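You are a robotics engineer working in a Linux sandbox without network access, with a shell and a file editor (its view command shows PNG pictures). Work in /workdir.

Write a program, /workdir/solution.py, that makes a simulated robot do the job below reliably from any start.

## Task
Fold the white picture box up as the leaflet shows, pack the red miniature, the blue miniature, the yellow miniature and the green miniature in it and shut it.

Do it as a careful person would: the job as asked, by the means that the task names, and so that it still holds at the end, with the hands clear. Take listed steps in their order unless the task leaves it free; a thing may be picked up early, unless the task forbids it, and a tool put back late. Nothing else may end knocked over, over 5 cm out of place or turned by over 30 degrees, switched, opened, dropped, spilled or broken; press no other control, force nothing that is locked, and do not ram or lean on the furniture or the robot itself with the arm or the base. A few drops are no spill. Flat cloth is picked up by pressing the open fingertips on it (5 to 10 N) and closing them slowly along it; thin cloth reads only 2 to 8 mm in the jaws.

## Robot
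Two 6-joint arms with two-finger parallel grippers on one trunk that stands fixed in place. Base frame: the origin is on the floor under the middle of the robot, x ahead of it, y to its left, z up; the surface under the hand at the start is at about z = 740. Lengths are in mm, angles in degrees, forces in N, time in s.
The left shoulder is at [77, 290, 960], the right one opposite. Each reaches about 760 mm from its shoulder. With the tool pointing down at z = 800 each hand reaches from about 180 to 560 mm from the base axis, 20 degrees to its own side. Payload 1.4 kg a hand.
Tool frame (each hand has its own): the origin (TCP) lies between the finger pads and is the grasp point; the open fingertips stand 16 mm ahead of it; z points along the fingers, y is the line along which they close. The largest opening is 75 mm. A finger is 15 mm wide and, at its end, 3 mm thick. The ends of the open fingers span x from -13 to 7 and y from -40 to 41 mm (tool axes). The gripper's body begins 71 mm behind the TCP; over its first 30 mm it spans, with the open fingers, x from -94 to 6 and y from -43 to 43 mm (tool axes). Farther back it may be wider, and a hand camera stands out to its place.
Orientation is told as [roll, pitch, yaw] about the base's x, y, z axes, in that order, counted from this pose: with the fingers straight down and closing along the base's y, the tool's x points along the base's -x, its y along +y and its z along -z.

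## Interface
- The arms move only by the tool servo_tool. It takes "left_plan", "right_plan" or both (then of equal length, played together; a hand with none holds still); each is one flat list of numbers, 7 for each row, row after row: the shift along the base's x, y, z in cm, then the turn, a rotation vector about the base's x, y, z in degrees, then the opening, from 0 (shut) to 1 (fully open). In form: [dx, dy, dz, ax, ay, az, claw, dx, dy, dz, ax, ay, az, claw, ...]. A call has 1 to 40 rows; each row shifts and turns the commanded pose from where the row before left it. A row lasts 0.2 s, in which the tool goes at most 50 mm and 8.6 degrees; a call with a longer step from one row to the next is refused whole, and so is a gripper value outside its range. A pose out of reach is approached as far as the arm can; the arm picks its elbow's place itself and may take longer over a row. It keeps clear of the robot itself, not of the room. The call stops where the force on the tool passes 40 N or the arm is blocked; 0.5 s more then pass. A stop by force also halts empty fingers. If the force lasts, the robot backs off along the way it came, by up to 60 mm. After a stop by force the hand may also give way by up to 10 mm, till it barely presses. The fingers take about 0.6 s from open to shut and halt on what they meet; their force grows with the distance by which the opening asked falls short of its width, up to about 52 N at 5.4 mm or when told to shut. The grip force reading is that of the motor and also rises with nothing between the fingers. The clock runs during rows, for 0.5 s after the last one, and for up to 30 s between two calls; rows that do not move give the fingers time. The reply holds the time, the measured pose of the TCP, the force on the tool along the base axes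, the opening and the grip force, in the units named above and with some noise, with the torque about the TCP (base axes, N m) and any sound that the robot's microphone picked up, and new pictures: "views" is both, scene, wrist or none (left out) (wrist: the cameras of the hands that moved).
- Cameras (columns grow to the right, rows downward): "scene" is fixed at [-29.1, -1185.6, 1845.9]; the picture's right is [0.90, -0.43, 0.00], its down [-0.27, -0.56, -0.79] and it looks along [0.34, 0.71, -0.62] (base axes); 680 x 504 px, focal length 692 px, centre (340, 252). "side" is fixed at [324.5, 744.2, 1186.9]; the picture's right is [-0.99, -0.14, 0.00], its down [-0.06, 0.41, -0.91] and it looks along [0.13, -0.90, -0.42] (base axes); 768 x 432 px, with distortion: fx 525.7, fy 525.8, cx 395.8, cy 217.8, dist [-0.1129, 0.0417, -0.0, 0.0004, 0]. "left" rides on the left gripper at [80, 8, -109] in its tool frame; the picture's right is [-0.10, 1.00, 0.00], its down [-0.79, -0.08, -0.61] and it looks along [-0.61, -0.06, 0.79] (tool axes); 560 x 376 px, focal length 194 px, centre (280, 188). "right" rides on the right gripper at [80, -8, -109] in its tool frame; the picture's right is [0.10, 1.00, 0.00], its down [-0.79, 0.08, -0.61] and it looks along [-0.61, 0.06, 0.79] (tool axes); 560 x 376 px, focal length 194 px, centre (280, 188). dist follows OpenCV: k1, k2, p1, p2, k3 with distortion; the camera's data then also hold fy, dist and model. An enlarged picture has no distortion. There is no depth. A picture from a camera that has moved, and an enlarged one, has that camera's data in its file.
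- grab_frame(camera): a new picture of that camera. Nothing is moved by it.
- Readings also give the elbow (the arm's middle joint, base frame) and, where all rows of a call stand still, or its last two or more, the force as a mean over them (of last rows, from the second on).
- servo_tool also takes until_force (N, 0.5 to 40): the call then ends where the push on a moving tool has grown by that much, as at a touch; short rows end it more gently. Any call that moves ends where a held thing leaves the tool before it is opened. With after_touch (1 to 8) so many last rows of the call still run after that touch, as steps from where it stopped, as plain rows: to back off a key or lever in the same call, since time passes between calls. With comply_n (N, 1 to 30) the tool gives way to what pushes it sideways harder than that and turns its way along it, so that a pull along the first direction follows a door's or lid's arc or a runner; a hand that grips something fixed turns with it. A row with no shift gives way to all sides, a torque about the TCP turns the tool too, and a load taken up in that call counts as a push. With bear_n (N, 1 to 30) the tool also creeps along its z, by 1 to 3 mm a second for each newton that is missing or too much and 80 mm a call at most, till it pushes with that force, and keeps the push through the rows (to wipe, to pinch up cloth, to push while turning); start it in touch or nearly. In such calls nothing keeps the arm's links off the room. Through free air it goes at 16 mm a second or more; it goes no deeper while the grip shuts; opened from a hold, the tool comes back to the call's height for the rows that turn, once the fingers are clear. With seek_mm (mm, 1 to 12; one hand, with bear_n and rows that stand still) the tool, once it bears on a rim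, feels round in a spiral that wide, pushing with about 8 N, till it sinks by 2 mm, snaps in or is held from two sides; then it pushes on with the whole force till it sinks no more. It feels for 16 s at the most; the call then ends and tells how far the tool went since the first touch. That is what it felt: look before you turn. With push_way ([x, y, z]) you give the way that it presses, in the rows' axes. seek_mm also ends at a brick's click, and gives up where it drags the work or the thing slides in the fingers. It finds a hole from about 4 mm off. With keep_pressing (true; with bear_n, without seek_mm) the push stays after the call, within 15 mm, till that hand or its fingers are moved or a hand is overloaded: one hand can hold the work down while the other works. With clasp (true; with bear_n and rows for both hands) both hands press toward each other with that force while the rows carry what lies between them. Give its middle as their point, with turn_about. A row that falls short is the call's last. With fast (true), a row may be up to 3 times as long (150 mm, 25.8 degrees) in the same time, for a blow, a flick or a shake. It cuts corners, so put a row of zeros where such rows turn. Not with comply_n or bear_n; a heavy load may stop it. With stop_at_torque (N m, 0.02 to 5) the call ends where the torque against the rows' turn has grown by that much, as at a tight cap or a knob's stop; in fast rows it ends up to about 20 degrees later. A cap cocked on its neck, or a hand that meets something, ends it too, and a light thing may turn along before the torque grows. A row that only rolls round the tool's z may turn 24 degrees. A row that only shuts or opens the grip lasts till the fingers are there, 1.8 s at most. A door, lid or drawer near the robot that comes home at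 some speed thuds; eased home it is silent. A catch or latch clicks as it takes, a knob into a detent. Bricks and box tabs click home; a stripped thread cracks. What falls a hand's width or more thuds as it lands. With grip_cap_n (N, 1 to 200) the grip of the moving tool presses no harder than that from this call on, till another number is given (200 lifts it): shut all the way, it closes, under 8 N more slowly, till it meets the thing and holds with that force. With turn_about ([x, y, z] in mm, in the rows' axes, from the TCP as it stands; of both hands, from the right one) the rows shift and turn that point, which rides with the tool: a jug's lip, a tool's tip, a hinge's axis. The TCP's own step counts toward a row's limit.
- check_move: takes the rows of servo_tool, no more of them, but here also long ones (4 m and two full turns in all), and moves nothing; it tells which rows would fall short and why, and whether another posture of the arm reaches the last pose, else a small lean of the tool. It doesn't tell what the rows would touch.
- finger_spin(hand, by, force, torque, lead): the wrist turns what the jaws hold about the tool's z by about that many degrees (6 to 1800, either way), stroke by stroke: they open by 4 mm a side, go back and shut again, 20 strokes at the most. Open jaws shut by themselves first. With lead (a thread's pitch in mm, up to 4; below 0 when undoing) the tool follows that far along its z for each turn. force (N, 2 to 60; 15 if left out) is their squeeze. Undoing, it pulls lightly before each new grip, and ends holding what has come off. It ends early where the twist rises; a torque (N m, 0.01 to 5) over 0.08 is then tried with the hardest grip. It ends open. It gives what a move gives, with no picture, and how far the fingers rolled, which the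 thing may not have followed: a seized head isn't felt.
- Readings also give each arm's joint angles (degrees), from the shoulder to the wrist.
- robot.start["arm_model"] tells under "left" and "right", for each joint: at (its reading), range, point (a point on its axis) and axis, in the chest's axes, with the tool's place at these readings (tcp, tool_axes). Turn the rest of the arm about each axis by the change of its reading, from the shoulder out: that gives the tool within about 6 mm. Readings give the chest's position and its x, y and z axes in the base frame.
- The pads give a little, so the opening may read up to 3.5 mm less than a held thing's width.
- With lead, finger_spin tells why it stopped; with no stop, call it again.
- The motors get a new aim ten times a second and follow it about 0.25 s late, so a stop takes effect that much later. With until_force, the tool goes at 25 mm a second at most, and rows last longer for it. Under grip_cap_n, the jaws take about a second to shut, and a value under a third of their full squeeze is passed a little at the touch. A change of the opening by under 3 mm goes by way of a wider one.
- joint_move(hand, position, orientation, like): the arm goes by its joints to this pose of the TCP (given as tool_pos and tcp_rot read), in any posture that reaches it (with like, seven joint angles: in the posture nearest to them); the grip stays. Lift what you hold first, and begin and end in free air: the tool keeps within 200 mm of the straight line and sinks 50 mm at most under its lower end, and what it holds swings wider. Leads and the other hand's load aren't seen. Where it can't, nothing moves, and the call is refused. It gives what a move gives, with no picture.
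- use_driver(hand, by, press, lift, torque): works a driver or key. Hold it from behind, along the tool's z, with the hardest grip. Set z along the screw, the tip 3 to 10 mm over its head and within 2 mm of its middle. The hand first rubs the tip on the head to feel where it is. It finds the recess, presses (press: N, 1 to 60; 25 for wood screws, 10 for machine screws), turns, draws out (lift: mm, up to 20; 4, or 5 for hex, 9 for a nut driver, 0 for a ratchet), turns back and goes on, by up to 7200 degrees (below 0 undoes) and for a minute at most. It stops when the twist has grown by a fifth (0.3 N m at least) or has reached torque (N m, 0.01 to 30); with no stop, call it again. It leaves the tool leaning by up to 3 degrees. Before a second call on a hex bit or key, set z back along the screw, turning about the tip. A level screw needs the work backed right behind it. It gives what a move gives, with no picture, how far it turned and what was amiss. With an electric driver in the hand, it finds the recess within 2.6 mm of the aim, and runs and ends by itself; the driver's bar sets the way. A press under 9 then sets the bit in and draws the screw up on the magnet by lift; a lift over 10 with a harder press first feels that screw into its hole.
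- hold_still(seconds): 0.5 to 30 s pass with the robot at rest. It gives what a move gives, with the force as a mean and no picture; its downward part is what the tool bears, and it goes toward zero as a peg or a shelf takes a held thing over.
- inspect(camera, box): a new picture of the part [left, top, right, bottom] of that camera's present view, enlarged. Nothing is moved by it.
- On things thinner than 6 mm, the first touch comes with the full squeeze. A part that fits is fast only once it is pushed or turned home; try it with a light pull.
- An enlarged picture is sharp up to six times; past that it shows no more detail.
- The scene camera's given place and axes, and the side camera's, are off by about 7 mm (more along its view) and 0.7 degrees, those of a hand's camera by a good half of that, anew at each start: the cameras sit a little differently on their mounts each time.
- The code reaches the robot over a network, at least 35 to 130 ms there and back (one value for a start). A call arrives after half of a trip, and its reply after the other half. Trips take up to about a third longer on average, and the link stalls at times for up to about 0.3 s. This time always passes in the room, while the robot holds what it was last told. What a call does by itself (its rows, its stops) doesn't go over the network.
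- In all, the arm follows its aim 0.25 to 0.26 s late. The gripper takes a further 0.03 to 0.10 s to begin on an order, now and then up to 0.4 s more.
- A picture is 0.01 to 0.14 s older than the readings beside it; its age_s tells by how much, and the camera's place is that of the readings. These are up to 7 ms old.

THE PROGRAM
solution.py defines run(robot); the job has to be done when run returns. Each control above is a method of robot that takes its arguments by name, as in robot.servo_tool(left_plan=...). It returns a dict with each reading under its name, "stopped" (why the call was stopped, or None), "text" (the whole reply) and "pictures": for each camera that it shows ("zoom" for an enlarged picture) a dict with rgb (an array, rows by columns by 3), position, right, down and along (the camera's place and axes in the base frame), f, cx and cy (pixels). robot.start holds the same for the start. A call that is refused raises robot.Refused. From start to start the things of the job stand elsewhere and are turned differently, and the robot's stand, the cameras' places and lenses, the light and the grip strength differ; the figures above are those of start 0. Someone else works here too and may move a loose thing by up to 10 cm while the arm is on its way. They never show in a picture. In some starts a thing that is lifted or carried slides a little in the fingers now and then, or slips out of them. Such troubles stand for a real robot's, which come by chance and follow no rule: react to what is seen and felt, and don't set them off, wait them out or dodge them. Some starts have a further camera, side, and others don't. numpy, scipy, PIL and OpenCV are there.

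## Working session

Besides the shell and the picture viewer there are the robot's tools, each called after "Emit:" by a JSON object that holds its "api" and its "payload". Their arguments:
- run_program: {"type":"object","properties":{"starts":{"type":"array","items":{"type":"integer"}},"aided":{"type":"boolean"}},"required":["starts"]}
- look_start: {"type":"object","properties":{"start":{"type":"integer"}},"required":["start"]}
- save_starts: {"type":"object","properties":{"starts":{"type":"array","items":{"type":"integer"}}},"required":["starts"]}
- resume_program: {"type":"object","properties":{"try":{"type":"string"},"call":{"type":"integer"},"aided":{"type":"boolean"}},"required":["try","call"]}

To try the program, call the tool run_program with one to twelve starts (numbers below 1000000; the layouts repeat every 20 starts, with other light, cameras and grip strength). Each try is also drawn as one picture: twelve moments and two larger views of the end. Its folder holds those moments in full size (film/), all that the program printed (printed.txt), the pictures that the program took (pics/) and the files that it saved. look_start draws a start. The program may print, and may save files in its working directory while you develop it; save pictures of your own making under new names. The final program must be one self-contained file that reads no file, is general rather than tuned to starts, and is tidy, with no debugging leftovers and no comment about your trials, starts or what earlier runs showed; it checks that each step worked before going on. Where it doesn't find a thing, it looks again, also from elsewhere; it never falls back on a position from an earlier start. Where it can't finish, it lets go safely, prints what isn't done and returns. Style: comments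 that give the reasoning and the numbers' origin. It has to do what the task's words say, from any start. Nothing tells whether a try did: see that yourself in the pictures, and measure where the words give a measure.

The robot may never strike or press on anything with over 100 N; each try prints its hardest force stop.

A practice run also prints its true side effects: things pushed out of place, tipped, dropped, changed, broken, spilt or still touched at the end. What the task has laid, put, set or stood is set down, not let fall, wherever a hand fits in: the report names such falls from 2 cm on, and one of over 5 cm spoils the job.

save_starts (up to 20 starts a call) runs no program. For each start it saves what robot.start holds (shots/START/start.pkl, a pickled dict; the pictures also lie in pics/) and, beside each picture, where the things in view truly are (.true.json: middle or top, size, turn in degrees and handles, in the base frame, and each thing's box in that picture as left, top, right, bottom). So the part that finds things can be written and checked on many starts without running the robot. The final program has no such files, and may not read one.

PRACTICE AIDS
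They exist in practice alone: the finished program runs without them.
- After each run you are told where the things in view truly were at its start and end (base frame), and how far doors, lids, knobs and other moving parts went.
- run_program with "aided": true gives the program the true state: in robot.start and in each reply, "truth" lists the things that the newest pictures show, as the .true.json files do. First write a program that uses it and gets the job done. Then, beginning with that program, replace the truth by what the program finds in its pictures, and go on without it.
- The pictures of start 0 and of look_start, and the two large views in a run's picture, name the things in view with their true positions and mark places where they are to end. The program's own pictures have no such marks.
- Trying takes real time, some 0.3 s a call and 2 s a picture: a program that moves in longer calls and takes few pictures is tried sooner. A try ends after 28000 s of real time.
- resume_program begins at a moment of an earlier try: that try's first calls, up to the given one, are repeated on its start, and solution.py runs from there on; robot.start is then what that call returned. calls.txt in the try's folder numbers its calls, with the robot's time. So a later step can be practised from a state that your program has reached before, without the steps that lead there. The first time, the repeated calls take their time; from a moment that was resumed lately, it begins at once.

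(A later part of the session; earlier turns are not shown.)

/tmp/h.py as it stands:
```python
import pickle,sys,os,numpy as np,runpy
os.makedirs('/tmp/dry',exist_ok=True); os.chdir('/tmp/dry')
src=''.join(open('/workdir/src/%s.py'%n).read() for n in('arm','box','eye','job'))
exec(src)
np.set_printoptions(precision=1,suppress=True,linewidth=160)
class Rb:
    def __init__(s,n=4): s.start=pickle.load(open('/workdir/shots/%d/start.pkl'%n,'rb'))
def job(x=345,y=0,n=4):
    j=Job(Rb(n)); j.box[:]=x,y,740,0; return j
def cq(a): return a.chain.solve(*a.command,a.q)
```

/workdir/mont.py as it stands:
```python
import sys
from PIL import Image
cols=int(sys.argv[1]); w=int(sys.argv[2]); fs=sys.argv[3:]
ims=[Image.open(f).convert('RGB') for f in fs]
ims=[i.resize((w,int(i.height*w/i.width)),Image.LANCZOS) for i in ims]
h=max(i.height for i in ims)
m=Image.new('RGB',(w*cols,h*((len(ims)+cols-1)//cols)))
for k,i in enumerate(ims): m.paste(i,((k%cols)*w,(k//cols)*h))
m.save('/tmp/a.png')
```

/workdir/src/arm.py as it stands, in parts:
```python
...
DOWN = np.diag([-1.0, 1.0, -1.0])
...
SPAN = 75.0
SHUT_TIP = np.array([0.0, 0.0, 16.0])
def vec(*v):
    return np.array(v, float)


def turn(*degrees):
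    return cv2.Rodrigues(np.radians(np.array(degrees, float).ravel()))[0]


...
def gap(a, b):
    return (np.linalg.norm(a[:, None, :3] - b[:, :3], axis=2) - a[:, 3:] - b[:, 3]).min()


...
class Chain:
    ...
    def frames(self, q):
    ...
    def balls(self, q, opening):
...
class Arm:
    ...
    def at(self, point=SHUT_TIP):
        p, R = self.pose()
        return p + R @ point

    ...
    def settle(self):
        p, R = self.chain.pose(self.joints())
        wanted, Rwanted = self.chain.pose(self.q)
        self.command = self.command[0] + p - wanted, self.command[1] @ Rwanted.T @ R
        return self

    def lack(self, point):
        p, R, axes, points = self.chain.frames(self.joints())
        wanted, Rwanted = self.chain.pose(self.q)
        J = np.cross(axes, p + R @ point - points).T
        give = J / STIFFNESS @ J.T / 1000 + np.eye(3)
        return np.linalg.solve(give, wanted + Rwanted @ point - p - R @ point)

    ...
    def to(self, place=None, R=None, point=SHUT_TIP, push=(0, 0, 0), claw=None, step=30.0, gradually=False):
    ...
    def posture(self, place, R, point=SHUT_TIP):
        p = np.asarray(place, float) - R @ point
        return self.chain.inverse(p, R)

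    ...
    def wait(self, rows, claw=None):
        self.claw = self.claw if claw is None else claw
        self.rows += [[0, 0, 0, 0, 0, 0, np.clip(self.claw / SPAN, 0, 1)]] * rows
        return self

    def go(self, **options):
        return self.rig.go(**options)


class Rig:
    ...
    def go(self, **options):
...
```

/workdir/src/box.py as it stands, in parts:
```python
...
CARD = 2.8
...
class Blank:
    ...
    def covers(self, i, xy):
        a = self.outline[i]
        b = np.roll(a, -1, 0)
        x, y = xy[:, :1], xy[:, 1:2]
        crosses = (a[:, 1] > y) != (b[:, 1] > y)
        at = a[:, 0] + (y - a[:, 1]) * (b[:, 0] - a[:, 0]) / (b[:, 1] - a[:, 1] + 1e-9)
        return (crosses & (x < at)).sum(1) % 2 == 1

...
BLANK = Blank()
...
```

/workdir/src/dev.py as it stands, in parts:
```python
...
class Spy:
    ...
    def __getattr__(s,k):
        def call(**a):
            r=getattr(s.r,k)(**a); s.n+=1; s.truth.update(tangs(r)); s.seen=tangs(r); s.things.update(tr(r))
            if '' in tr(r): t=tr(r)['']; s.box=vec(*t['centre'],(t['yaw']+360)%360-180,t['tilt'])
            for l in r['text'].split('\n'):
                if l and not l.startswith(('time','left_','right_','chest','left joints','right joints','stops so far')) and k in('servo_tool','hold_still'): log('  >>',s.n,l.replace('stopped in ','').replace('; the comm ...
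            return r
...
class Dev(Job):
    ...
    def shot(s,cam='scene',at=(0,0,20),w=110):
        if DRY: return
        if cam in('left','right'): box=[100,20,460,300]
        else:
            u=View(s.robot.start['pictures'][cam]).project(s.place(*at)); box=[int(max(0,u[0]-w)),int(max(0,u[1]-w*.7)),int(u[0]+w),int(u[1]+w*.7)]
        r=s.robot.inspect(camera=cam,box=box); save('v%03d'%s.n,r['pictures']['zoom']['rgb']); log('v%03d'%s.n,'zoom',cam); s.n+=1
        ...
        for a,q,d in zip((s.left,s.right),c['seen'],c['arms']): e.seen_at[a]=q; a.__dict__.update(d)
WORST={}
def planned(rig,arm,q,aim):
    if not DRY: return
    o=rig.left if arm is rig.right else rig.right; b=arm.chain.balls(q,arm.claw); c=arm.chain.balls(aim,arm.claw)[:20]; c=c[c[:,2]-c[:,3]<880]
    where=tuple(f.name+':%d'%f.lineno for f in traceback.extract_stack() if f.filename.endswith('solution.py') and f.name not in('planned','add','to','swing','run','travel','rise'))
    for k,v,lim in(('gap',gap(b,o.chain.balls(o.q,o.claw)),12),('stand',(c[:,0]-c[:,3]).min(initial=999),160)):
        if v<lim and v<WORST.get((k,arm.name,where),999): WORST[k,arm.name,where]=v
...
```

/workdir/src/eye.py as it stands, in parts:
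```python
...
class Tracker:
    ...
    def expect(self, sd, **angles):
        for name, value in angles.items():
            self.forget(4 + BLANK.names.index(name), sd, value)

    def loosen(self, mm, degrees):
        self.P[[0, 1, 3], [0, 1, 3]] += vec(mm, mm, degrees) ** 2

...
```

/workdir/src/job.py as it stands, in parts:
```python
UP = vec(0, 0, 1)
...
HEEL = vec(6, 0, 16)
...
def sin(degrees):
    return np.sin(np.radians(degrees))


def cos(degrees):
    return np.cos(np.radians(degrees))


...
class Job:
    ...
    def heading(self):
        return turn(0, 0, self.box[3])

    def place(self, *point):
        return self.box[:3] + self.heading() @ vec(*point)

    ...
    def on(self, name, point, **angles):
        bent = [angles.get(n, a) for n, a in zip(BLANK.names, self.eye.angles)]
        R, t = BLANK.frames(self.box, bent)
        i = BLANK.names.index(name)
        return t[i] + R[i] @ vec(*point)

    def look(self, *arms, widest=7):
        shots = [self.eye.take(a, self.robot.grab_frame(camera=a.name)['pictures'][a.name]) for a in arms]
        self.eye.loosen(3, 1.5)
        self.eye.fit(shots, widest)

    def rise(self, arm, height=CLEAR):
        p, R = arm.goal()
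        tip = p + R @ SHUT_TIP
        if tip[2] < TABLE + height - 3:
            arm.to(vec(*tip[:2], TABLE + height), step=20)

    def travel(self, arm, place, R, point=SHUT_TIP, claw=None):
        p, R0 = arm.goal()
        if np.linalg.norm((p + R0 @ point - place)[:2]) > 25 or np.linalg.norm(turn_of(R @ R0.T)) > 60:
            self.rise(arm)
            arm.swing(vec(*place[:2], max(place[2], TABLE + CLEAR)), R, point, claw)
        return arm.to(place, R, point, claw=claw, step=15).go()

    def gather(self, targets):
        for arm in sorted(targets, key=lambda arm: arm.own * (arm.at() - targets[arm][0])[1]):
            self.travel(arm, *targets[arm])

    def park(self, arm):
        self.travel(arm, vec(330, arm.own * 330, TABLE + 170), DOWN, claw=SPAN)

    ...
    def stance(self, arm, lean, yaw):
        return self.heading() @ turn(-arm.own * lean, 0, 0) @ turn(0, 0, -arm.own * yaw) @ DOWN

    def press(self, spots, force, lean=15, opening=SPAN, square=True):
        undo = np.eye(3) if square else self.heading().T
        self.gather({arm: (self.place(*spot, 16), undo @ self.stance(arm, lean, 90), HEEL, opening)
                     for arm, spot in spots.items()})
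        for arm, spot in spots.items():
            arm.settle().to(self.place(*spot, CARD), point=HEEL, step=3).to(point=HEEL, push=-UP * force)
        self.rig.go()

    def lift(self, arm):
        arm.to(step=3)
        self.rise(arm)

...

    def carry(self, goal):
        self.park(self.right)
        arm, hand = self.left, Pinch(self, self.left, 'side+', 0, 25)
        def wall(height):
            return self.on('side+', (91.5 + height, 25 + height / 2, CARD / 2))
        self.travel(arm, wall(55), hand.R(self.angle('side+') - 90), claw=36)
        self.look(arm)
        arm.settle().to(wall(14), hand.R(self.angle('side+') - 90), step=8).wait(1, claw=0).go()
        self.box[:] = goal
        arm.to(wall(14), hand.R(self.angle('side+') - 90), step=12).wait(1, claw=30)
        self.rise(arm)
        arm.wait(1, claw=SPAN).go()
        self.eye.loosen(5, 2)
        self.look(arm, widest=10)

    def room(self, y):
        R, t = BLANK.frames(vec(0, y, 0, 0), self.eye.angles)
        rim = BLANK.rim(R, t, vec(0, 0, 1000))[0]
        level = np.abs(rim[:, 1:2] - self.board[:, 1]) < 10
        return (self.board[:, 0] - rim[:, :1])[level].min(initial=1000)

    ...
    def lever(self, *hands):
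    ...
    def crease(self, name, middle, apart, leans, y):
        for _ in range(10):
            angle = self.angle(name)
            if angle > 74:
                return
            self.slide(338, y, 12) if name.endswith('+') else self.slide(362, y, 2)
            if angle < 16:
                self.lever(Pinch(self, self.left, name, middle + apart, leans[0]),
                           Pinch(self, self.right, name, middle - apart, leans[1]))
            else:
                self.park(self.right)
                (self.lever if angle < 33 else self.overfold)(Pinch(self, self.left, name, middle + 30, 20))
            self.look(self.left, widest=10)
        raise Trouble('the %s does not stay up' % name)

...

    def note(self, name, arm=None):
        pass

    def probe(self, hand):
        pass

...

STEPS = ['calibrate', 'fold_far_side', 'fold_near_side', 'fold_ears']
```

```bash
cd /workdir && python3 - <<'E'
s=open('src/job.py').read()
a=s.index("    def carry(self, goal):"); b=s.index("    def room(self, y):")
s=s[:a]+'''    def handle(self, height, tipped=0, unfolded=0):
        angle = self.angle('side+') - unfolded
        tip = turn(0, -tipped, 0)
        point = vec(-91.5, 0, CARD / 2) + tip @ vec(183 + height * cos(angle), 35 + height / 4, height * sin(angle))
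        return self.place(*point), self.heading() @ tip @ turn(0, 90 - angle, 0) @ turn(-15, 0, 0) @ turn(0, 0, -90) @ DOWN

    def take_handle(self):
        self.travel(self.left, *self.handle(55), claw=36)
        self.look(self.left)
        self.left.settle().to(*self.handle(14), step=8).wait(1, claw=0).go()

    def leave_handle(self):
        self.left.to(*self.handle(14), step=8).wait(1, claw=30)
        self.rise(self.left)
        self.left.wait(1, claw=SPAN).go()
        self.eye.loosen(5, 2)

    def carry(self, goal):
        self.park(self.right)
        self.take_handle()
        self.left.to(*self.handle(14, 3), step=8)
        self.box[:] = goal
        self.left.to(*self.handle(14, 3), step=12)
        self.leave_handle()
        self.look(self.left, widest=10)

    def prise(self):
        self.travel(self.left, *self.handle(55), claw=36)
        self.press({self.right: (-103, -35)}, 20, opening=0)
        self.take_handle()
        way = [(tipped, tipped * 0.3) for tipped in range(5, 71, 5)]
        for tipped, unfolded in way:
            self.left.to(*self.handle(14, tipped, unfolded), push=turn(0, -tipped, 0) @ UP * min(2, tipped / 10))
            if tipped in (20, 45): self.rig.go(); self.note('side- side+')
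        self.rig.go()
        self.rig.reply = self.robot.hold_still(seconds=10)
        self.note('side- side+'); self.shot('side')
        for tipped, unfolded in way[-2:3:-1]:
            self.left.to(*self.handle(14, tipped, unfolded))
        self.lift(self.right.wait(len(self.left.rows)))
        self.rig.go()
        self.left.to(*self.handle(14, 10), step=8)
        self.leave_handle()
        self.eye.expect(12, **{'side-': 33})

'''+s[b:]
s=s.replace('''            if angle < 16:
                self.lever(''','''            if angle < 16 and name == 'side-':
                self.prise()
            elif angle < 16:
                self.lever(''')
s=s.replace("    def probe(self, hand):\n","    def shot(self, *a):\n        pass\n\n    def probe(self, hand):\n")
open('src/job.py','w').write(s)
E
./mk 4 054 fold_near_side
```

```text
resume try 054_start4 call 175
dry ok
== fold_near_side #175
== fold_ears #213
WARN ('gap', 'left', ('fold_near_side:885', 'crease:871', 'prise:775')) -43
WARN ('gap', 'left', ('fold_near_side:885', 'crease:871', 'prise:781')) -42
== end #245
```

```bash
cd /workdir && cat > /tmp/t.py <<'E'
exec(open('/tmp/h.py').read())
j=job(355,0,4)
a,r=j.left,j.right
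for hy,hl in ((-35,15),(-60,25),(-70,30)):
  qr=r.posture(j.place(-103,hy,3),j.stance(r,hl,90),HEEL); br=r.chain.balls(qr,0)
  for lean,Y in ((15,35),(25,60),(35,75)):
    out=[]
    for phi in (45,55,65,70,80):
        unf=.3*phi
        hinge=j.place(-91.5,0,1.4); T=turn(0,-phi,0)
        wall=82-unf
        P=hinge+T@vec(183+14*cos(wall),Y,14*sin(wall))
        R=turn(0,-(phi+wall-90),0)@turn(-lean,0,0)@turn(0,0,-90)@DOWN
        q=a.posture(P,R); b=a.chain.balls(q,3)
        n=T@UP; d=((br[:,:3]-hinge)@n-br[:,3]); 
        out.append('%d: room%.0f gap%.0f plane%.0f'%(phi,a.chain.room(q),gap(b,br),d[1:20].min()))
    print(hy,hl,lean,Y,*out)
E
python3 /tmp/t.py
```

```text
-35 15 15 35 45: room60 gap3 plane7 55: room58 gap-19 plane7 65: room51 gap-39 plane6 70: room48 gap-41 plane4 80: room42 gap-28 plane-23
-35 15 25 60 45: room54 gap13 plane7 55: room46 gap-1 plane7 65: room38 gap-8 plane6 70: room34 gap-4 plane4 80: room28 gap9 plane-23
-35 15 35 75 45: room46 gap34 plane7 55: room37 gap22 plane7 65: room29 gap17 plane6 70: room25 gap20 plane4 80: room18 gap28 plane-23
-60 25 15 35 45: room60 gap17 plane7 55: room58 gap7 plane7 65: room51 gap9 plane7 70: room48 gap12 plane4 80: room42 gap25 plane-26
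-60 25 25 60 45: room54 gap51 plane7 55: room46 gap45 plane7 65: room38 gap46 plane7 70: room34 gap49 plane4 80: room28 gap61 plane-26
-60 25 35 75 45: room46 gap82 plane7 55: room37 gap77 plane7 65: room29 gap75 plane7 70: room25 gap77 plane4 80: room18 gap87 plane-26
-70 30 15 35 45: room60 gap37 plane8 55: room58 gap29 plane7 65: room51 gap34 plane7 70: room48 gap38 plane3 80: room42 gap51 plane-27
-70 30 25 60 45: room54 gap75 plane8 55: room46 gap71 plane7 65: room38 gap74 plane7 70: room34 gap76 plane3 80: room28 gap86 plane-27
-70 30 35 75 45: room46 gap108 plane8 55: room37 gap104 plane7 65: room29 gap103 plane7 70: room25 gap105 plane3 80: room18 gap114 plane-27
```

```bash
cd /workdir && python3 - <<'E'
s=open('src/job.py').read()
s=s.replace("35 + height / 4","50 + height / 3").replace("turn(0, 90 - angle, 0) @ turn(-15, 0, 0)","turn(0, 90 - angle, 0) @ turn(-22, 0, 0)")
s=s.replace("self.press({self.right: (-103, -35)}, 20, opening=0)","self.press({self.right: (-103, -55)}, 20, lean=23, opening=0)")
open('src/job.py','w').write(s)
E
./mk 4 054 fold_near_side
```

```text
resume try 054_start4 call 175
dry ok
== fold_near_side #175
== fold_ears #213
== end #245
```

Emit:
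{"api": "resume_program", "payload": {"try": "054_start4", "call": 175, "aided": true}}

```text
start 4: the program ran to its end; ended at 440 s after 90 calls; force stops 0; side effects: none; picture: runs/056_start4/film.png
truly, at the start (base frame, mm): white picture box middle [328.0, 4.0, 741.0], turned 170.0 degrees; red miniature middle [573.0, -113.0, 754.0], turned 85.0 degrees; white picture box inside top [327.0, 3.0, 743.0], turned 170.0 degrees; blue miniature middle [585.0, -31.0, 754.0], turned 80.0 degrees; yellow miniature middle [596.0, 50.0, 754.0], turned 83.0 degrees; green miniature middle [607.0, 131.0, 754.0], turned 79.0 degrees; white picture box back wall middle [308.0, -110.0, 741.0], turned to -0.0 degrees (shut 90.0, open 0.0); white picture box inner wall middle [355.0, 164.0, 741.0], turned to 0.0 degrees (shut 90.0, open 0.0); white picture box wall top middle [351.0, 142.0, 741.0], turned to 0.0 degrees (shut 90.0, open 0.0); white picture box front wall middle [347.0, 119.0, 741.0], turned to -0.0 degrees (shut 90.0, open 0.0); white picture box left back ear middle [417.0, -128.0, 741.0], turned to 0.0 degrees (shut 90.0, open 0.0); white picture box lid middle [289.0, -220.0, 741.0], turned to 0.0 degrees (shut 90.0, open 0.0); white picture box right back ear middle [199.0, -91.0, 741.0], turned to 0.0 degrees (shut 90.0, open 0.0); white picture box right front ear middle [238.0, 139.0, 741.0], turned to 0.0 degrees (shut 90.0, open 0.0); white picture box left front ear middle [457.0, 101.0, 741.0], turned to 0.0 degrees (shut 90.0, open 0.0); white picture box left lid wing middle [389.0, -239.0, 741.0], turned to 0.0 degrees (shut 90.0, open 0.0)
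truly, at the end (base frame, mm): white picture box middle [369.0, -9.0, 742.0], turned 178.0 degrees; red miniature middle [573.0, -113.0, 754.0], turned 85.0 degrees; white picture box inside top [369.0, -10.0, 743.0], turned 178.0 degrees; blue miniature middle [585.0, -31.0, 754.0], turned 80.0 degrees; yellow miniature middle [596.0, 50.0, 754.0], turned 83.0 degrees; green miniature middle [607.0, 131.0, 754.0], turned 79.0 degrees; white picture box right back ear middle [291.0, -104.0, 765.0], turned to 77.6 degrees (shut 90.0, open 0.0); white picture box wall top middle [374.0, 130.0, 742.0], turned to -0.3 degrees (shut 90.0, open 0.0); white picture box inner wall middle [375.0, 153.0, 742.0], turned to 0.6 degrees (shut 90.0, open 0.0); white picture box front wall middle [373.0, 108.0, 742.0], turned to -0.2 degrees (shut 90.0, open 0.0); white picture box right front ear middle [299.0, 92.0, 766.0], turned to 77.1 degrees (shut 90.0, open 0.0); white picture box left front ear middle [445.0, 89.0, 765.0], turned to 72.1 degrees (shut 90.0, open 0.0); white picture box back wall middle [365.0, -125.0, 742.0], turned to 2.6 degrees (shut 90.0, open 0.0); white picture box right side middle [273.0, -5.0, 761.0], turned to 76.1 degrees (shut 90.0, open 0.0); white picture box right lid wing middle [259.0, -235.0, 746.0], turned to 1.3 degrees (shut 90.0, open 0.0); white picture box left back ear middle [440.0, -112.0, 765.0], turned to 71.3 degrees (shut 90.0, open 0.0)
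truly, parts that move: white picture box back wall turns from 90 (shut) to 0 (open) degrees: -0 at the start, -0 to 19.2 on the way, 2.6 at the end; white picture box inner wall turns from 90 (shut) to 0 (open) degrees: 0 at the start, 0 to 0.6 on the way, 0.6 at the end; white picture box wall top turns from 90 (shut) to 0 (open) degrees: 0 at the start, -0.3 to 0 on the way, -0.3 at the end; white picture box front wall turns from 90 (shut) to 0 (open) degrees: -0 at the start, -0.2 to 0.7 on the way, -0.2 at the end; white picture box left back ear turns from 90 (shut) to 0 (open) degrees: 0 at the start, -1.5 to 129.9 on the way, 71.3 at the end; white picture box lid turns from 90 (shut) to 0 (open) degrees: 0 at the start, -2.1 to 0.1 on the way, -1.2 at the end; white picture box right back ear turns from 90 (shut) to 0 (open) degrees: 0 at the start, -3.7 to 141.1 on the way, 77.6 at the end; white picture box right front ear turns from 90 (shut) to 0 (open) degrees: 0 at the start, -0.6 to 140.3 on the way, 77.1 at the end
```

```bash
cd /workdir && ./lg 4 300
```

```text
== fold_near_side #175
v000 #178 l 253/368 (338 2 741 -0) off (-3 8 2) side+=81
v001 #181 l 249/383 (358 2 741 -0) off (-2 8 2) 
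v002 #186 l 215/320 (358 2 741 -0) off (-2 8 2) 
    side-=19 side+=77 o2.2/0.0 g55 e (0 -0 -1) push (-1 0 2) F (7 -2 -2)
    side-=41 side+=71 o2.2/0.0 g54 e (2 0 0) push (-1 0 1) F (8 -4 -3)
  >> 192 the right forearm leant on something, up to 30 N
  >> 193 the right forearm leant on something, up to 28 N
    side-=52 side+=68 o2.6/0.0 g55 e (19 19 -2) push (-2 0 1) F (23 0 -2)
v003 zoom side
  >> 196 the right forearm leant on something, up to 26 N
v004 #198 l 227/382 (355 2 741 -1) off (-2 8 1) back=4 side-=26 wing-=2
v005 #201 l 208/280 (352 1 741 -0) off (-5 7 2) 
 F(-7 0 22) l35/g2 l35/g9 l34/g20  >> 206 row 3 (left hand): the held thing left the tool
     side-=35 A(2.4 4.6) B(33.9 9.9) 129/185 o31.9/30.7 g3
     side-=72 A(0.4 4.7) B(21.9 29.0) 78/90 o32.4/29.6 g13
v006 #217 l 198/316 (355 1 741 -0) off (-4 7 2) lid=-2 side-=40
v007 #220 l 184/279 (355 1 741 -0) off (-4 7 2) 
  >> 224 row 3 (left hand): the held thing left the tool
  >> 225 row 4 (left hand): the held thing left the tool
  >> 226 row 2 (left hand): the held thing left the tool
    side-=134 o2.2/0.0 g55 e (14 -1 -2) push (0 0 -10) F (-4 2 14)
  jump (10.0 -3.0 0.0)
v008 #233 l 171/260 (365 -2 741 -0) off (-4 7 2) side-=80
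== fold_ears #233
v009 #238 l 117/137 (364 -0 741 -1) off (-5 9 1) lid=0
    ear+=131 o0.0/0.0 g39 e (-2 6 -3) push (0 0 0) F (-4 3 0)
v010 #242 l 158/185 (364 -3 741 -1) off (-5 6 1) ear+=72 back=2 side+=79
v011 #244 l 130/167 (366 -1 741 -0) off (-3 8 2) 
    ear-=140 o0.0/0.0 g39 e (0 1 0) push (0 0 0) F (-1 2 2)
v012 #248 l 170/212 (366 -2 741 -0) off (-3 7 2) ear-=77 side-=76
v013 #254 r 137/158 (367 -4 741 -1) off (-2 5 1) 
    heel+=130 o0.0/0.0 g37 e (-4 -6 -3) push (0 0 0) F (-4 -2 2)
v014 #258 r 143/160 (367 -3 741 -1) off (-2 6 1) heel+=71
v015 #260 r 101/149 (368 -4 741 -1) off (-1 5 1) 
    heel-=141 o0.0/0.0 g37 e (3 1 1) push (0 0 0) F (-0 -2 2)
v016 #264 r 168/223 (366 -3 741 -1) off (-3 6 1) heel-=78
== end #265
```

```bash
cd /workdir; python3 mont.py 2 640 runs/056_start4/v003.jpg runs/056_start4/v016.jpg; sed -n '14,22p' runs/056_start4/calls.txt; ls runs/056_start4/film
```

```text
14 25.3 s servo_tool
15 26.1 s servo_tool
16 29.3 s servo_tool
17 29.4 s grab_frame
18 29.5 s grab_frame
19 33.0 s servo_tool
20 35.4 s servo_tool
21 35.4 s grab_frame
22 35.6 s grab_frame
00_243s.png
01_258s.png
02_279s.png
03_296s.png
04_313s.png
05_330s.png
06_330s.png
07_354s.png
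08_373s.png
09_395s.png
10_423s.png
11_440s.png
```

View /tmp/a.png

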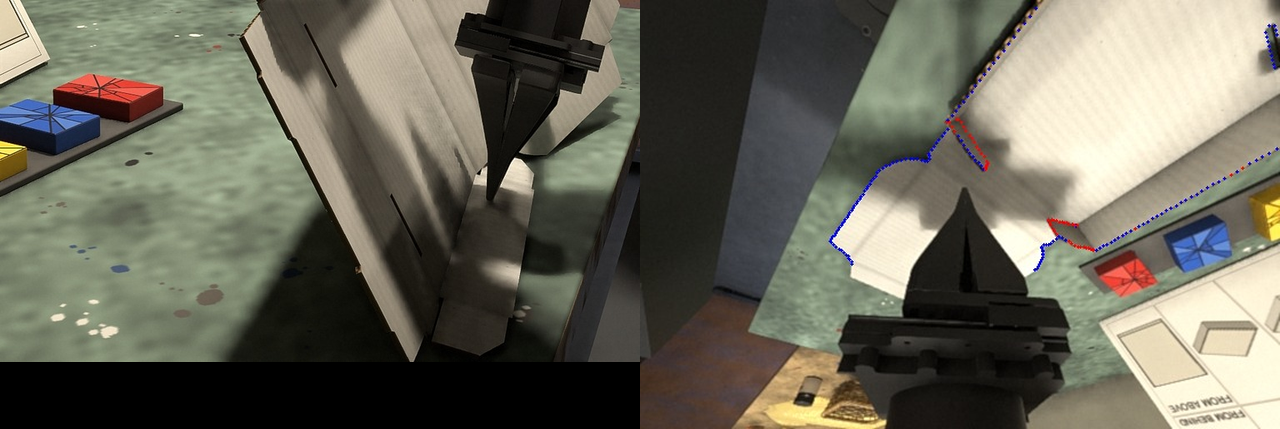

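```bash
cd /workdir && cat >> /tmp/h.py <<'E'
def cloud(R,t,names=None):
    P=[];N=[]
    for i,n in enumerate(BLANK.names):
        if names and n not in names: continue
        o=BLANK.outline[i]; lo,hi=o.min(0),o.max(0)
        g=np.array([(x,y) for x in np.linspace(lo[0]+.1,hi[0]-.1,int((hi[0]-lo[0])/4)+2) for y in np.linspace(lo[1]+.1,hi[1]-.1,int((hi[1]-lo[1])/4)+2)])
        g=g[BLANK.covers(i,g)]; P.append(np.c_[g,np.full(len(g),1.4)]@R[i].T+t[i]); N+=[n]*len(g)
    return np.vstack(P),np.array(N)
def near(balls,P,N,skip=()):
    d=np.linalg.norm(balls[:,None,:3]-P,axis=2)-balls[:,3:]
    d[list(skip)]=999
    i,k=np.unravel_index(d.argmin(),d.shape); return '%.0f(b%d,%s)'%(d[i,k],i,N[k])
def angs(**k): return np.array([k.get(n.replace('+','P').replace('-','M'),k.get(n.rstrip('+-'),0)) for n in BLANK.names],float)
E
cat > /tmp/t.py <<'E'
exec(open('/tmp/h.py').read())
j=job(355,0,4)
a,r=j.left,j.right
for hy,hl,back in ((-55,23,0),(-55,23,8),(-55,23,14),(-75,35,0),(-75,35,8),(-30,10,8)):
    qr=r.posture(j.place(-103,hy,3),turn(0,-back,0)@j.stance(r,hl,90),HEEL); br=r.chain.balls(qr,0)
    out=[]
    for phi in (45,52,60,68):
        R,t=BLANK.frames(j.box,angs(sideP=82-.3*phi,back=phi*.3))
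        P,N=cloud(R,t,[n for n in BLANK.names if n not in('side-','ear-','heel-')]); h=j.place(-91.5,0,1.4)
        P=(P-h)@turn(0,-phi,0).T+h
        out.append('%d: %s'%(phi,near(br,P,N,(0,1,6,7))))
    c=br[br[:,2]-br[:,3]<880]
    print(hy,hl,back,'stand %.0f'%(c[:,0]-c[:,3]).min(),*out)
print(br[18:22])
E
python3 /tmp/t.py
```

```text
-55 23 0 stand 218 45: 26(b8,base) 52: 20(b17,lid) 60: 6(b17,lid) 68: -16(b18,side+)
-55 23 8 stand 198 45: 33(b8,base) 52: 28(b8,base) 60: 17(b17,lid) 68: 3(b17,lid)
-55 23 14 stand 184 45: 37(b8,base) 52: 33(b8,base) 60: 24(b17,lid) 68: 10(b17,lid)
-75 35 0 stand 218 45: 3(b17,lid) 52: -6(b17,lid) 60: -18(b17,lid) 68: -18(b18,heel+)
-75 35 8 stand 199 45: 9(b17,lid) 52: 0(b17,lid) 60: -11(b17,lid) 68: -20(b17,lid)
-30 10 8 stand 199 45: 33(b8,base) 52: 28(b8,base) 60: 21(b8,base) 68: 14(b8,base)
[[ 245.1   21.1  938.1   47. ]
 [ 217.8  -26.3 1001.6   55. ]
 [ 201.1  -55.3 1039.4   38. ]
 [ 187.7  -78.5 1069.6   38. ]]
```

```bash
cd /workdir && sed -n '188,198p' runs/056_start4/calls.txt; ls runs/056_start4/pics | head -30; python3 mont.py 1 900 runs/056_start4/film/02_279s.png
```

```text
188 265.5 s servo_tool
189 265.5 s inspect
190 267.1 s servo_tool
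191 267.2 s inspect
192 268.8 s servo_tool
193 279.4 s hold_still
194 279.5 s inspect
195 279.6 s inspect
196 284.0 s servo_tool
197 288.4 s servo_tool
198 288.5 s grab_frame
211_left.json
211_left.png
214_left.json
214_left.png
217_left.json
217_left.png
223_left.json
223_left.png
226_zoom.json
226_zoom.png
228_zoom.json
228_zoom.png
232_zoom.json
232_zoom.png
233_zoom.json
233_zoom.png
236_left.json
236_left.png
240_left.json
240_left.png
247_left.json
247_left.png
254_left.json
254_left.png
257_left.json
257_left.png
260_left.json
260_left.png
272_zoom.json
272_zoom.png
```

View /tmp/a.png

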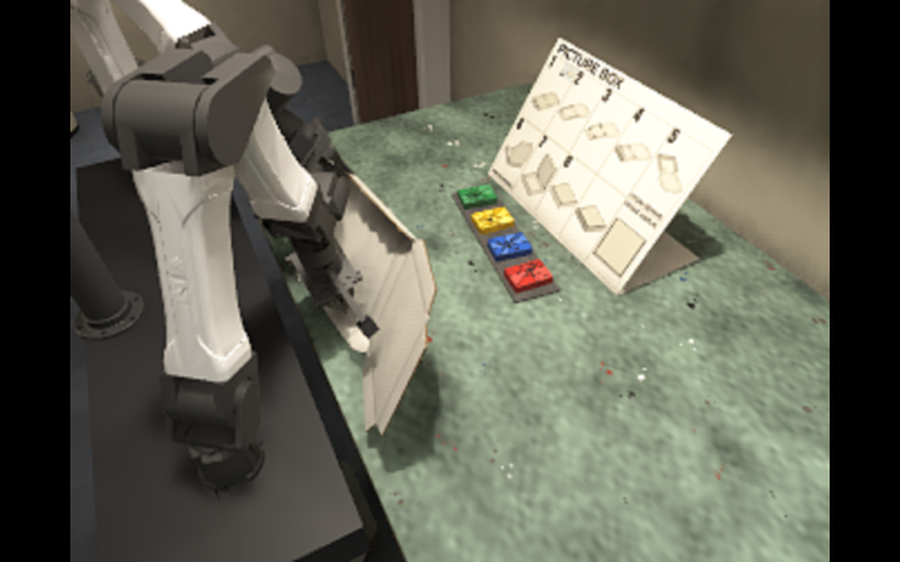

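```bash
cd /workdir && python3 - <<'E'
s=open('src/job.py').read()
s=s.replace("50 + height / 3","65 + height * 0.6").replace("turn(0, 90 - angle, 0) @ turn(-22, 0, 0)","turn(0, 90 - angle, 0) @ turn(-33, 0, 0)")
s=s.replace("self.press({self.right: (-103, -55)}, 20, lean=23, opening=0)","self.press({self.right: (-103, -62)}, 20, lean=23, opening=0)")
s=s.replace("range(5, 71, 5)","range(5, 61, 5)")
s=s.replace('''    def note(self, name, arm=None):''','''    def wall_grip(self, arm, name, y, height, lean):
        side = 1 if name.endswith('+') else -1
        return (self.on(name, (side * (91.5 + height), y - arm.own * (14 - height) * sin(lean), CARD / 2)),
                self.heading() @ turn(0, side * (90 - self.angle(name)), 0) @ self.heading().T @ self.stance(arm, lean, 90))

    def roll_front(self):
        arm, holder = self.left, self.right
        def pose(front, top, inner, tilt, opening=0):
            return (self.on('inner', (-15, 170, -1), front=front, top=top, inner=inner),
                    self.heading() @ turn(-tilt, 0, 0) @ DOWN, vec(0, -opening / 2, 16))
        place, R, point = pose(4, 0, 0, 55)
        back = self.heading() @ vec(0, 30, 0)
        self.gather({arm: (place + back + UP * 25, R, point, 0), holder: (*self.wall_grip(holder, 'side-', -45, 55, 22), SHUT_TIP, 36)})
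        self.look(arm, holder)
        grip = self.wall_grip(holder, 'side-', -45, 14, 22)
        holder.settle().to(*grip, step=8).wait(1, claw=0)
        arm.settle().to(place + back, step=8).go()
        holder.to(grip[0] + UP * 22, turn(0, 4, 0) @ grip[1], step=8).go()
        self.shot('side')
        arm.to(place, step=8).go()
        holder.to(*grip, step=8).to(push=-UP * 22).go()
        self.note('front top inner')
        way = [(f, 0, 0, 55) for f in (12, 20, 30, 40, 50, 60, 70, 80, 90)]
        way += [(90, t, 0, 55 - t * 2 / 3, max(0, t - 50)) for t in (10, 20, 30, 45, 60, 75, 90)]
        way += [(90, 90, i, 0, 12 + 27.4 * cos(i) - 2.4 * sin(i)) for i in (12, 24, 36, 48, 60, 72, 82, 90)]
        push = np.zeros(3)
        for stage in way:
            place, R, point = pose(*stage)
            arm.to(place, R, point, push, -2 * point[1], 6, True).go()
            push = np.clip(push + 0.7 * arm.lack(point), -12, 12)
            self.note('front top inner ear+ ear- side+ side-')
            if stage[:3] in ((90, 0, 0), (90, 90, 0), (90, 90, 48)): self.shot('side')
        arm.to(place, R, point, claw=0).wait(3).go()
        self.note('front top inner ear+ ear- side+ side-'); self.shot('side')
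        arm.wait(1, claw=35)
        self.rise(arm)
        holder.to(step=4).wait(1, claw=30)
        self.rise(holder)
        self.rig.go()
        self.look(arm, holder); self.shot('side')

    def note(self, name, arm=None):''')
s=s.replace("'fold_ears']","'fold_ears', 'roll_front']")
open('src/job.py','w').write(s)
s=open('src/dev.py').read()
s=s.replace("gap(b,o.chain.balls(o.q,o.claw)),12)","gap(b,o.chain.balls(o.q,o.claw)),GAP)").replace("WORST={}","WORST={}; GAP=45")
open('src/dev.py','w').write(s)
E
./mk 4 056 end roll_front
```

```text
resume try 056_start4 call 265
dry ok
== roll_front #265
== end #327
```

Emit:
{"api": "resume_program", "payload": {"try": "056_start4", "call": 265, "aided": true}}

```text
start 4: the program ran to its end; ended at 494 s after 68 calls; force stops 0; side effects: flat box inner is still touched; flat box right side is still touched; picture: runs/057_start4/film.png
truly, at the start (base frame, mm): white picture box middle [328.0, 4.0, 741.0], turned 170.0 degrees; red miniature middle [573.0, -113.0, 754.0], turned 85.0 degrees; white picture box inside top [327.0, 3.0, 743.0], turned 170.0 degrees; blue miniature middle [585.0, -31.0, 754.0], turned 80.0 degrees; yellow miniature middle [596.0, 50.0, 754.0], turned 83.0 degrees; green miniature middle [607.0, 131.0, 754.0], turned 79.0 degrees; white picture box back wall middle [308.0, -110.0, 741.0], turned to -0.0 degrees (shut 90.0, open 0.0); white picture box inner wall middle [355.0, 164.0, 741.0], turned to 0.0 degrees (shut 90.0, open 0.0); white picture box wall top middle [351.0, 142.0, 741.0], turned to 0.0 degrees (shut 90.0, open 0.0); white picture box front wall middle [347.0, 119.0, 741.0], turned to -0.0 degrees (shut 90.0, open 0.0); white picture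 box left back ear middle [417.0, -128.0, 741.0], turned to 0.0 degrees (shut 90.0, open 0.0); white picture box lid middle [289.0, -220.0, 741.0], turned to 0.0 degrees (shut 90.0, open 0.0); white picture box right back ear middle [199.0, -91.0, 741.0], turned to 0.0 degrees (shut 90.0, open 0.0); white picture box right front ear middle [238.0, 139.0, 741.0], turned to 0.0 degrees (shut 90.0, open 0.0); white picture box left front ear middle [457.0, 101.0, 741.0], turned to 0.0 degrees (shut 90.0, open 0.0); white picture box left lid wing middle [389.0, -239.0, 741.0], turned to 0.0 degrees (shut 90.0, open 0.0)
truly, at the end (base frame, mm): white picture box middle [370.0, -16.0, 741.0], turned 177.0 degrees; red miniature middle [573.0, -113.0, 754.0], turned 85.0 degrees; white picture box inside top [370.0, -18.0, 743.0], turned 177.0 degrees; blue miniature middle [585.0, -31.0, 754.0], turned 80.0 degrees; yellow miniature middle [596.0, 50.0, 754.0], turned 83.0 degrees; green miniature middle [607.0, 131.0, 754.0], turned 79.0 degrees; white picture box wall top middle [375.0, 76.0, 783.0], turned to 38.0 degrees (shut 90.0, open 0.0); white picture box inner wall middle [374.0, 55.0, 791.0], turned to 32.6 degrees (shut 90.0, open 0.0); white picture box front wall middle [376.0, 79.0, 761.0], turned to 93.6 degrees (shut 90.0, open 0.0); white picture box right side middle [274.0, -10.0, 760.0], turned to 75.5 degrees (shut 90.0, open 0.0); white picture box right back ear middle [290.0, -110.0, 766.0], turned to 77.6 degrees (shut 90.0, open 0.0); white picture box right front ear middle [302.0, 75.0, 766.0], turned to 104.9 degrees (shut 90.0, open 0.0); white picture box left front ear middle [448.0, 66.0, 766.0], turned to 106.2 degrees (shut 90.0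, open 0.0); white picture box back wall middle [364.0, -132.0, 742.0], turned to 3.0 degrees (shut 90.0, open 0.0); white picture box left side middle [466.0, -21.0, 761.0], turned to 77.2 degrees (shut 90.0, open 0.0); white picture box left back ear middle [440.0, -120.0, 765.0], turned to 71.2 degrees (shut 90.0, open 0.0)
truly, parts that move: white picture box back wall turns from 90 (shut) to 0 (open) degrees: -0 at the start, -0 to 19.2 on the way, 3 at the end; white picture box inner wall turns from 90 (shut) to 0 (open) degrees: 0 at the start, 0 to 51.6 on the way, 32.6 at the end; white picture box wall top turns from 90 (shut) to 0 (open) degrees: 0 at the start, -0.3 to 50.3 on the way, 38 at the end; white picture box front wall turns from 90 (shut) to 0 (open) degrees: -0 at the start, -0.2 to 95.5 on the way, 93.6 at the end; white picture box left back ear turns from 90 (shut) to 0 (open) degrees: 0 at the start, -1.5 to 129.9 on the way, 71.2 at the end; white picture box lid turns from 90 (shut) to 0 (open) degrees: 0 at the start, -2.1 to 0.1 on the way, -1.2 at the end; white picture box right back ear turns from 90 (shut) to 0 (open) degrees: 0 at the start, -3.7 to 141.1 on the way, 77.6 at the end; white picture box right front ear turns from 90 (shut) to 0 (open) degrees: 0 at the start, -0.6 to 140.3 on the way, 104.9 at the end
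```

```bash
cd /workdir && ./lg 4 300
```

```text
== roll_front #265
v001 #269 lr 312/674 (366 2 741 -1) off (-3 11 1) ear+=72 heel+=71 back=3 ear-=77 side+=79 side-=76 heel-=78
v002 zoom side
    front=5 top=3 inner=2 o0.0/0.0 g38 e (3 2 -1) push (0 0 0) F (3 4 -3)
    front=7 top=3 inner=2 ear+=72 ear-=77 side+=79 side-=78 o0.0/0.0 g38 e (2 1 -2) push (0 0 0) F (-0 -2 -4)
    front=10 top=5 inner=4 ear+=72 ear-=77 side+=79 side-=80 o0.0/0.0 g38 e (1 3 -3) push (-0 -0 0) F (4 4 -3)
    front=15 top=8 inner=7 ear+=72 ear-=77 side+=79 side-=81 o0.0/0.0 g38 e (-0 4 -2) push (-0 -0 1) F (6 6 -4)
    front=23 top=9 inner=8 ear+=72 ear-=77 side+=79 side-=79 o0.0/0.0 g38 e (0 4 -3) push (-0 -1 1) F (2 5 -2)
    front=35 top=9 inner=8 ear+=72 ear-=77 side+=79 side-=78 o0.0/0.0 g38 e (1 2 -2) push (-0 -2 1) F (3 4 -2)
    front=46 top=9 inner=8 ear+=74 ear-=77 side+=79 side-=78 o0.0/0.0 g38 e (0 1 0) push (-0 -2 1) F (5 4 -3)
    front=57 top=9 inner=8 ear+=78 ear-=79 side+=79 side-=77 o0.0/0.0 g38 e (1 0 0) push (-0 -2 1) F (3 3 -2)
    front=68 top=9 inner=7 ear+=82 ear-=82 side+=79 side-=76 o0.0/0.0 g38 e (0 -1 2) push (-0 -2 1) F (2 2 -1)
    front=78 top=8 inner=7 ear+=86 ear-=86 side+=76 side-=76 o0.0/0.0 g38 e (1 -1 2) push (-0 -2 1) F (4 2 -1)
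v003 zoom side
    front=83 top=8 inner=7 ear+=87 ear-=87 side+=76 side-=76 o0.0/0.0 g38 e (1 -1 3) push (-1 -2 1) F (0 3 -3)
    front=88 top=8 inner=6 ear+=89 ear-=89 side+=76 side-=76 o0.0/0.0 g38 e (1 -2 4) push (-1 -2 0) F (0 2 -4)
    front=91 top=9 inner=7 ear+=92 ear-=92 side+=76 side-=76 o0.0/0.0 g38 e (1 -3 5) push (-1 -2 -0) F (-0 3 -1)
    front=94 top=12 inner=10 ear+=106 ear-=106 side+=76 side-=76 o0.0/0.0 g38 e (1 -3 7) push (-1 -2 -1) F (-5 5 3)
    front=95 top=23 inner=13 ear+=112 ear-=112 side+=75 side-=75 o9.8/10.0 g0 e (1 -3 7) push (-1 -2 -2) F (-4 5 5)
    front=96 top=46 inner=13 ear+=113 ear-=116 side+=74 side-=75 o25.2/25.0 g0 e (1 -10 4) push (-0 -2 -4) F (-5 5 4)
    front=96 top=50 inner=15 ear+=114 ear-=116 side+=75 side-=75 o40.3/40.0 g0 e (1 -10 9) push (-0 -1 -4) F (-4 4 7)
v004 zoom side
    front=95 top=50 inner=21 ear+=116 ear-=116 side+=76 side-=76 o38.2/38.3 g0 e (2 -10 11) push (-0 -1 -6) F (2 -4 9)
    front=95 top=44 inner=34 ear+=115 ear-=116 side+=76 side-=76 o36.0/36.1 g1 e (1 -12 13) push (0 -0 -8) F (-1 -1 14)
    front=95 top=36 inner=50 ear+=114 ear-=115 side+=76 side-=76 o33.1/32.8 g1 e (1 -13 14) push (0 0 -11) F (-0 -2 18)
    front=95 top=35 inner=52 ear+=113 ear-=115 side+=77 side-=76 o30.7/28.6 g10 e (1 -15 18) push (1 1 -12) F (-1 -2 22)
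v005 zoom side
    front=95 top=35 inner=52 ear+=113 ear-=115 side+=77 side-=76 o25.4/23.6 g9 e (2 -14 22) push (1 2 -12) F (-1 -3 24)
    front=94 top=38 inner=48 ear+=112 ear-=115 side+=77 side-=76 o19.7/18.2 g7 e (2 -14 24) push (1 2 -12) F (-1 -4 26)
    front=94 top=39 inner=45 ear+=112 ear-=116 side+=77 side-=76 o14.6/13.4 g5 e (3 -15 27) push (2 2 -12) F (-2 -4 26)
    front=94 top=42 inner=42 ear+=111 ear-=116 side+=77 side-=76 o11.3/9.6 g10 e (3 -15 27) push (2 3 -12) F (-1 -4 25)
    front=93 top=45 inner=36 ear+=110 ear-=115 side+=77 side-=76 o0.0/0.0 g40 e (4 -14 30) push (0 0 0) F (0 -1 15)
v006 zoom side
  >> 330 left hand out of reach, approached as far as the arm can: row 1 (row 1: the arm can't take
v008 #332 lr 196/402 (366 -6 741 -2) off (-4 10 1) front=94 top=38 inner=33 ear+=106 ear-=105 side+=77
v009 zoom side
== end #333
```

```bash
cd /workdir && python3 mont.py 2 560 runs/057_start4/v00{3,4,5,6}.jpg
```

```text
(no output)
```

View /tmp/a.png

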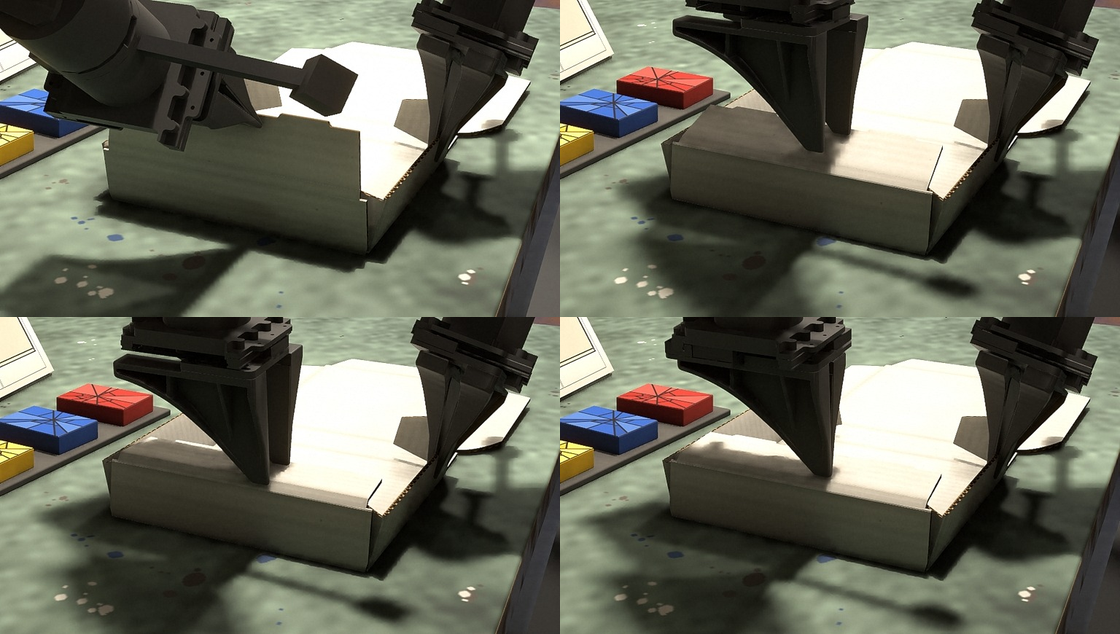

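```bash
cd /workdir; python3 - <<'E'
s=open('src/job.py').read()
a=s.index("    def wall_grip(self"); b=s.index("    def note(self, name, arm=None):")
s=s[:a]+'''    def wall_grip(self, arm, name, y, height, lean, angle=None):
        side, angle = 1 if name.endswith('+') else -1, angle or self.angle(name)
        return (self.on(name, (side * (91.5 + height), y - arm.own * (14 - height) * sin(lean), CARD / 2), **{name: angle}),
                self.heading() @ turn(0, side * (90 - angle), 0) @ self.heading().T @ self.stance(arm, lean, 90))

    def roll_front(self):
        arm, holder = self.left, self.right
        def pose(front, top, inner, tilt, opening=0):
            return (self.on('inner', (-15, 166, -1), front=front, top=top, inner=inner),
                    self.heading() @ turn(-tilt, 0, 0) @ DOWN, vec(0, -opening / 2, 16))
        place, R, point = pose(4, 0, 0, 55)
        back = self.heading() @ vec(0, 35, 0)
        self.gather({arm: (place + back + UP * 25, R, point, 0), holder: (*self.wall_grip(holder, 'side-', -45, 55, 22), SHUT_TIP, 36)})
        self.look(arm, holder)
        grip = self.wall_grip(holder, 'side-', -45, 14, 22)
        holder.settle().to(*grip, step=8).wait(1, claw=0)
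        arm.settle().to(place + back, step=8).go()
        holder.to(grip[0] + UP * 25, turn(0, 4, 0) @ grip[1], step=8).go()
        arm.to(place, step=8).go()
        holder.to(*grip, step=8).to(push=-UP * 12).to(*self.wall_grip(holder, 'side-', -45, 14, 22, 95), push=-UP * 24).go()
        self.note('front top inner side-', holder)
        self.look(holder)
        held, origin = holder.at(), self.box[:3].copy()
        way = [(f, 0, 0, 55) for f in (15, 30, 45, 60, 75, 90)]
        way += [(90, t, 0, 55 - t * 2 / 3) for t in (15, 30, 45, 60, 75, 90)] + [(90, 90, 15, -5), (90, 90, 15, -5, 48)]
        way += [(90, 90, i, -5 + i / 18, 12 + 23.4 * cos(i) - 2.4 * sin(i) + max(0, 50 - i) / 3) for i in (30, 40, 50, 60, 70, 80, 90)]
        extra = np.zeros(3)
        for stage in way:
            place, R, point = pose(*stage)
            bent = sum(stage[:3])
            push = self.heading() @ vec(0, -sin(min(bent, 180)), cos(min(bent, 180))) * np.interp(bent, (90, 120, 195), (2, 4, 8))
            arm.to(place, R, point, push + extra, -2 * point[1], 6, True).go()
            extra = np.clip(extra + 0.7 * arm.lack(point), -8, 8)
            self.box[:2] = (origin + holder.at() - held)[:2]
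            if bent > 70: self.note('front top inner ear+ ear- side+ side-')
            if stage[:3] in ((90, 90, 15), (90, 90, 50)): self.shot('side')
        arm.to(place, R, point, -UP * 5, claw=0).wait(3).go()
        self.note('front top inner ear+ ear- side+ side-'); self.shot('side')
        arm.to(step=3).wait(1, claw=35)
        self.rise(arm)
        holder.to(step=4).wait(1, claw=30)
        self.rise(holder)
        self.rig.go()
        self.look(arm, holder); self.shot('side')

'''+s[b:]
open('src/job.py','w').write(s)
s=open('src/dev.py').read()
s=s.replace("""'').replace('; the commanded pose is now the measured one','')[:90])""","""'').replace('; the commanded pose is now the measured one','').replace('out of reach, approached as far as the arm can','OOR')[:130])""")
open('src/dev.py','w').write(s)
E
./mk 4 056 end roll_front
```

```text
resume try 056_start4 call 265
dry ok
== roll_front #265
WARN ('gap', 'left', ('roll_front:951',)) 31
== end #318
```

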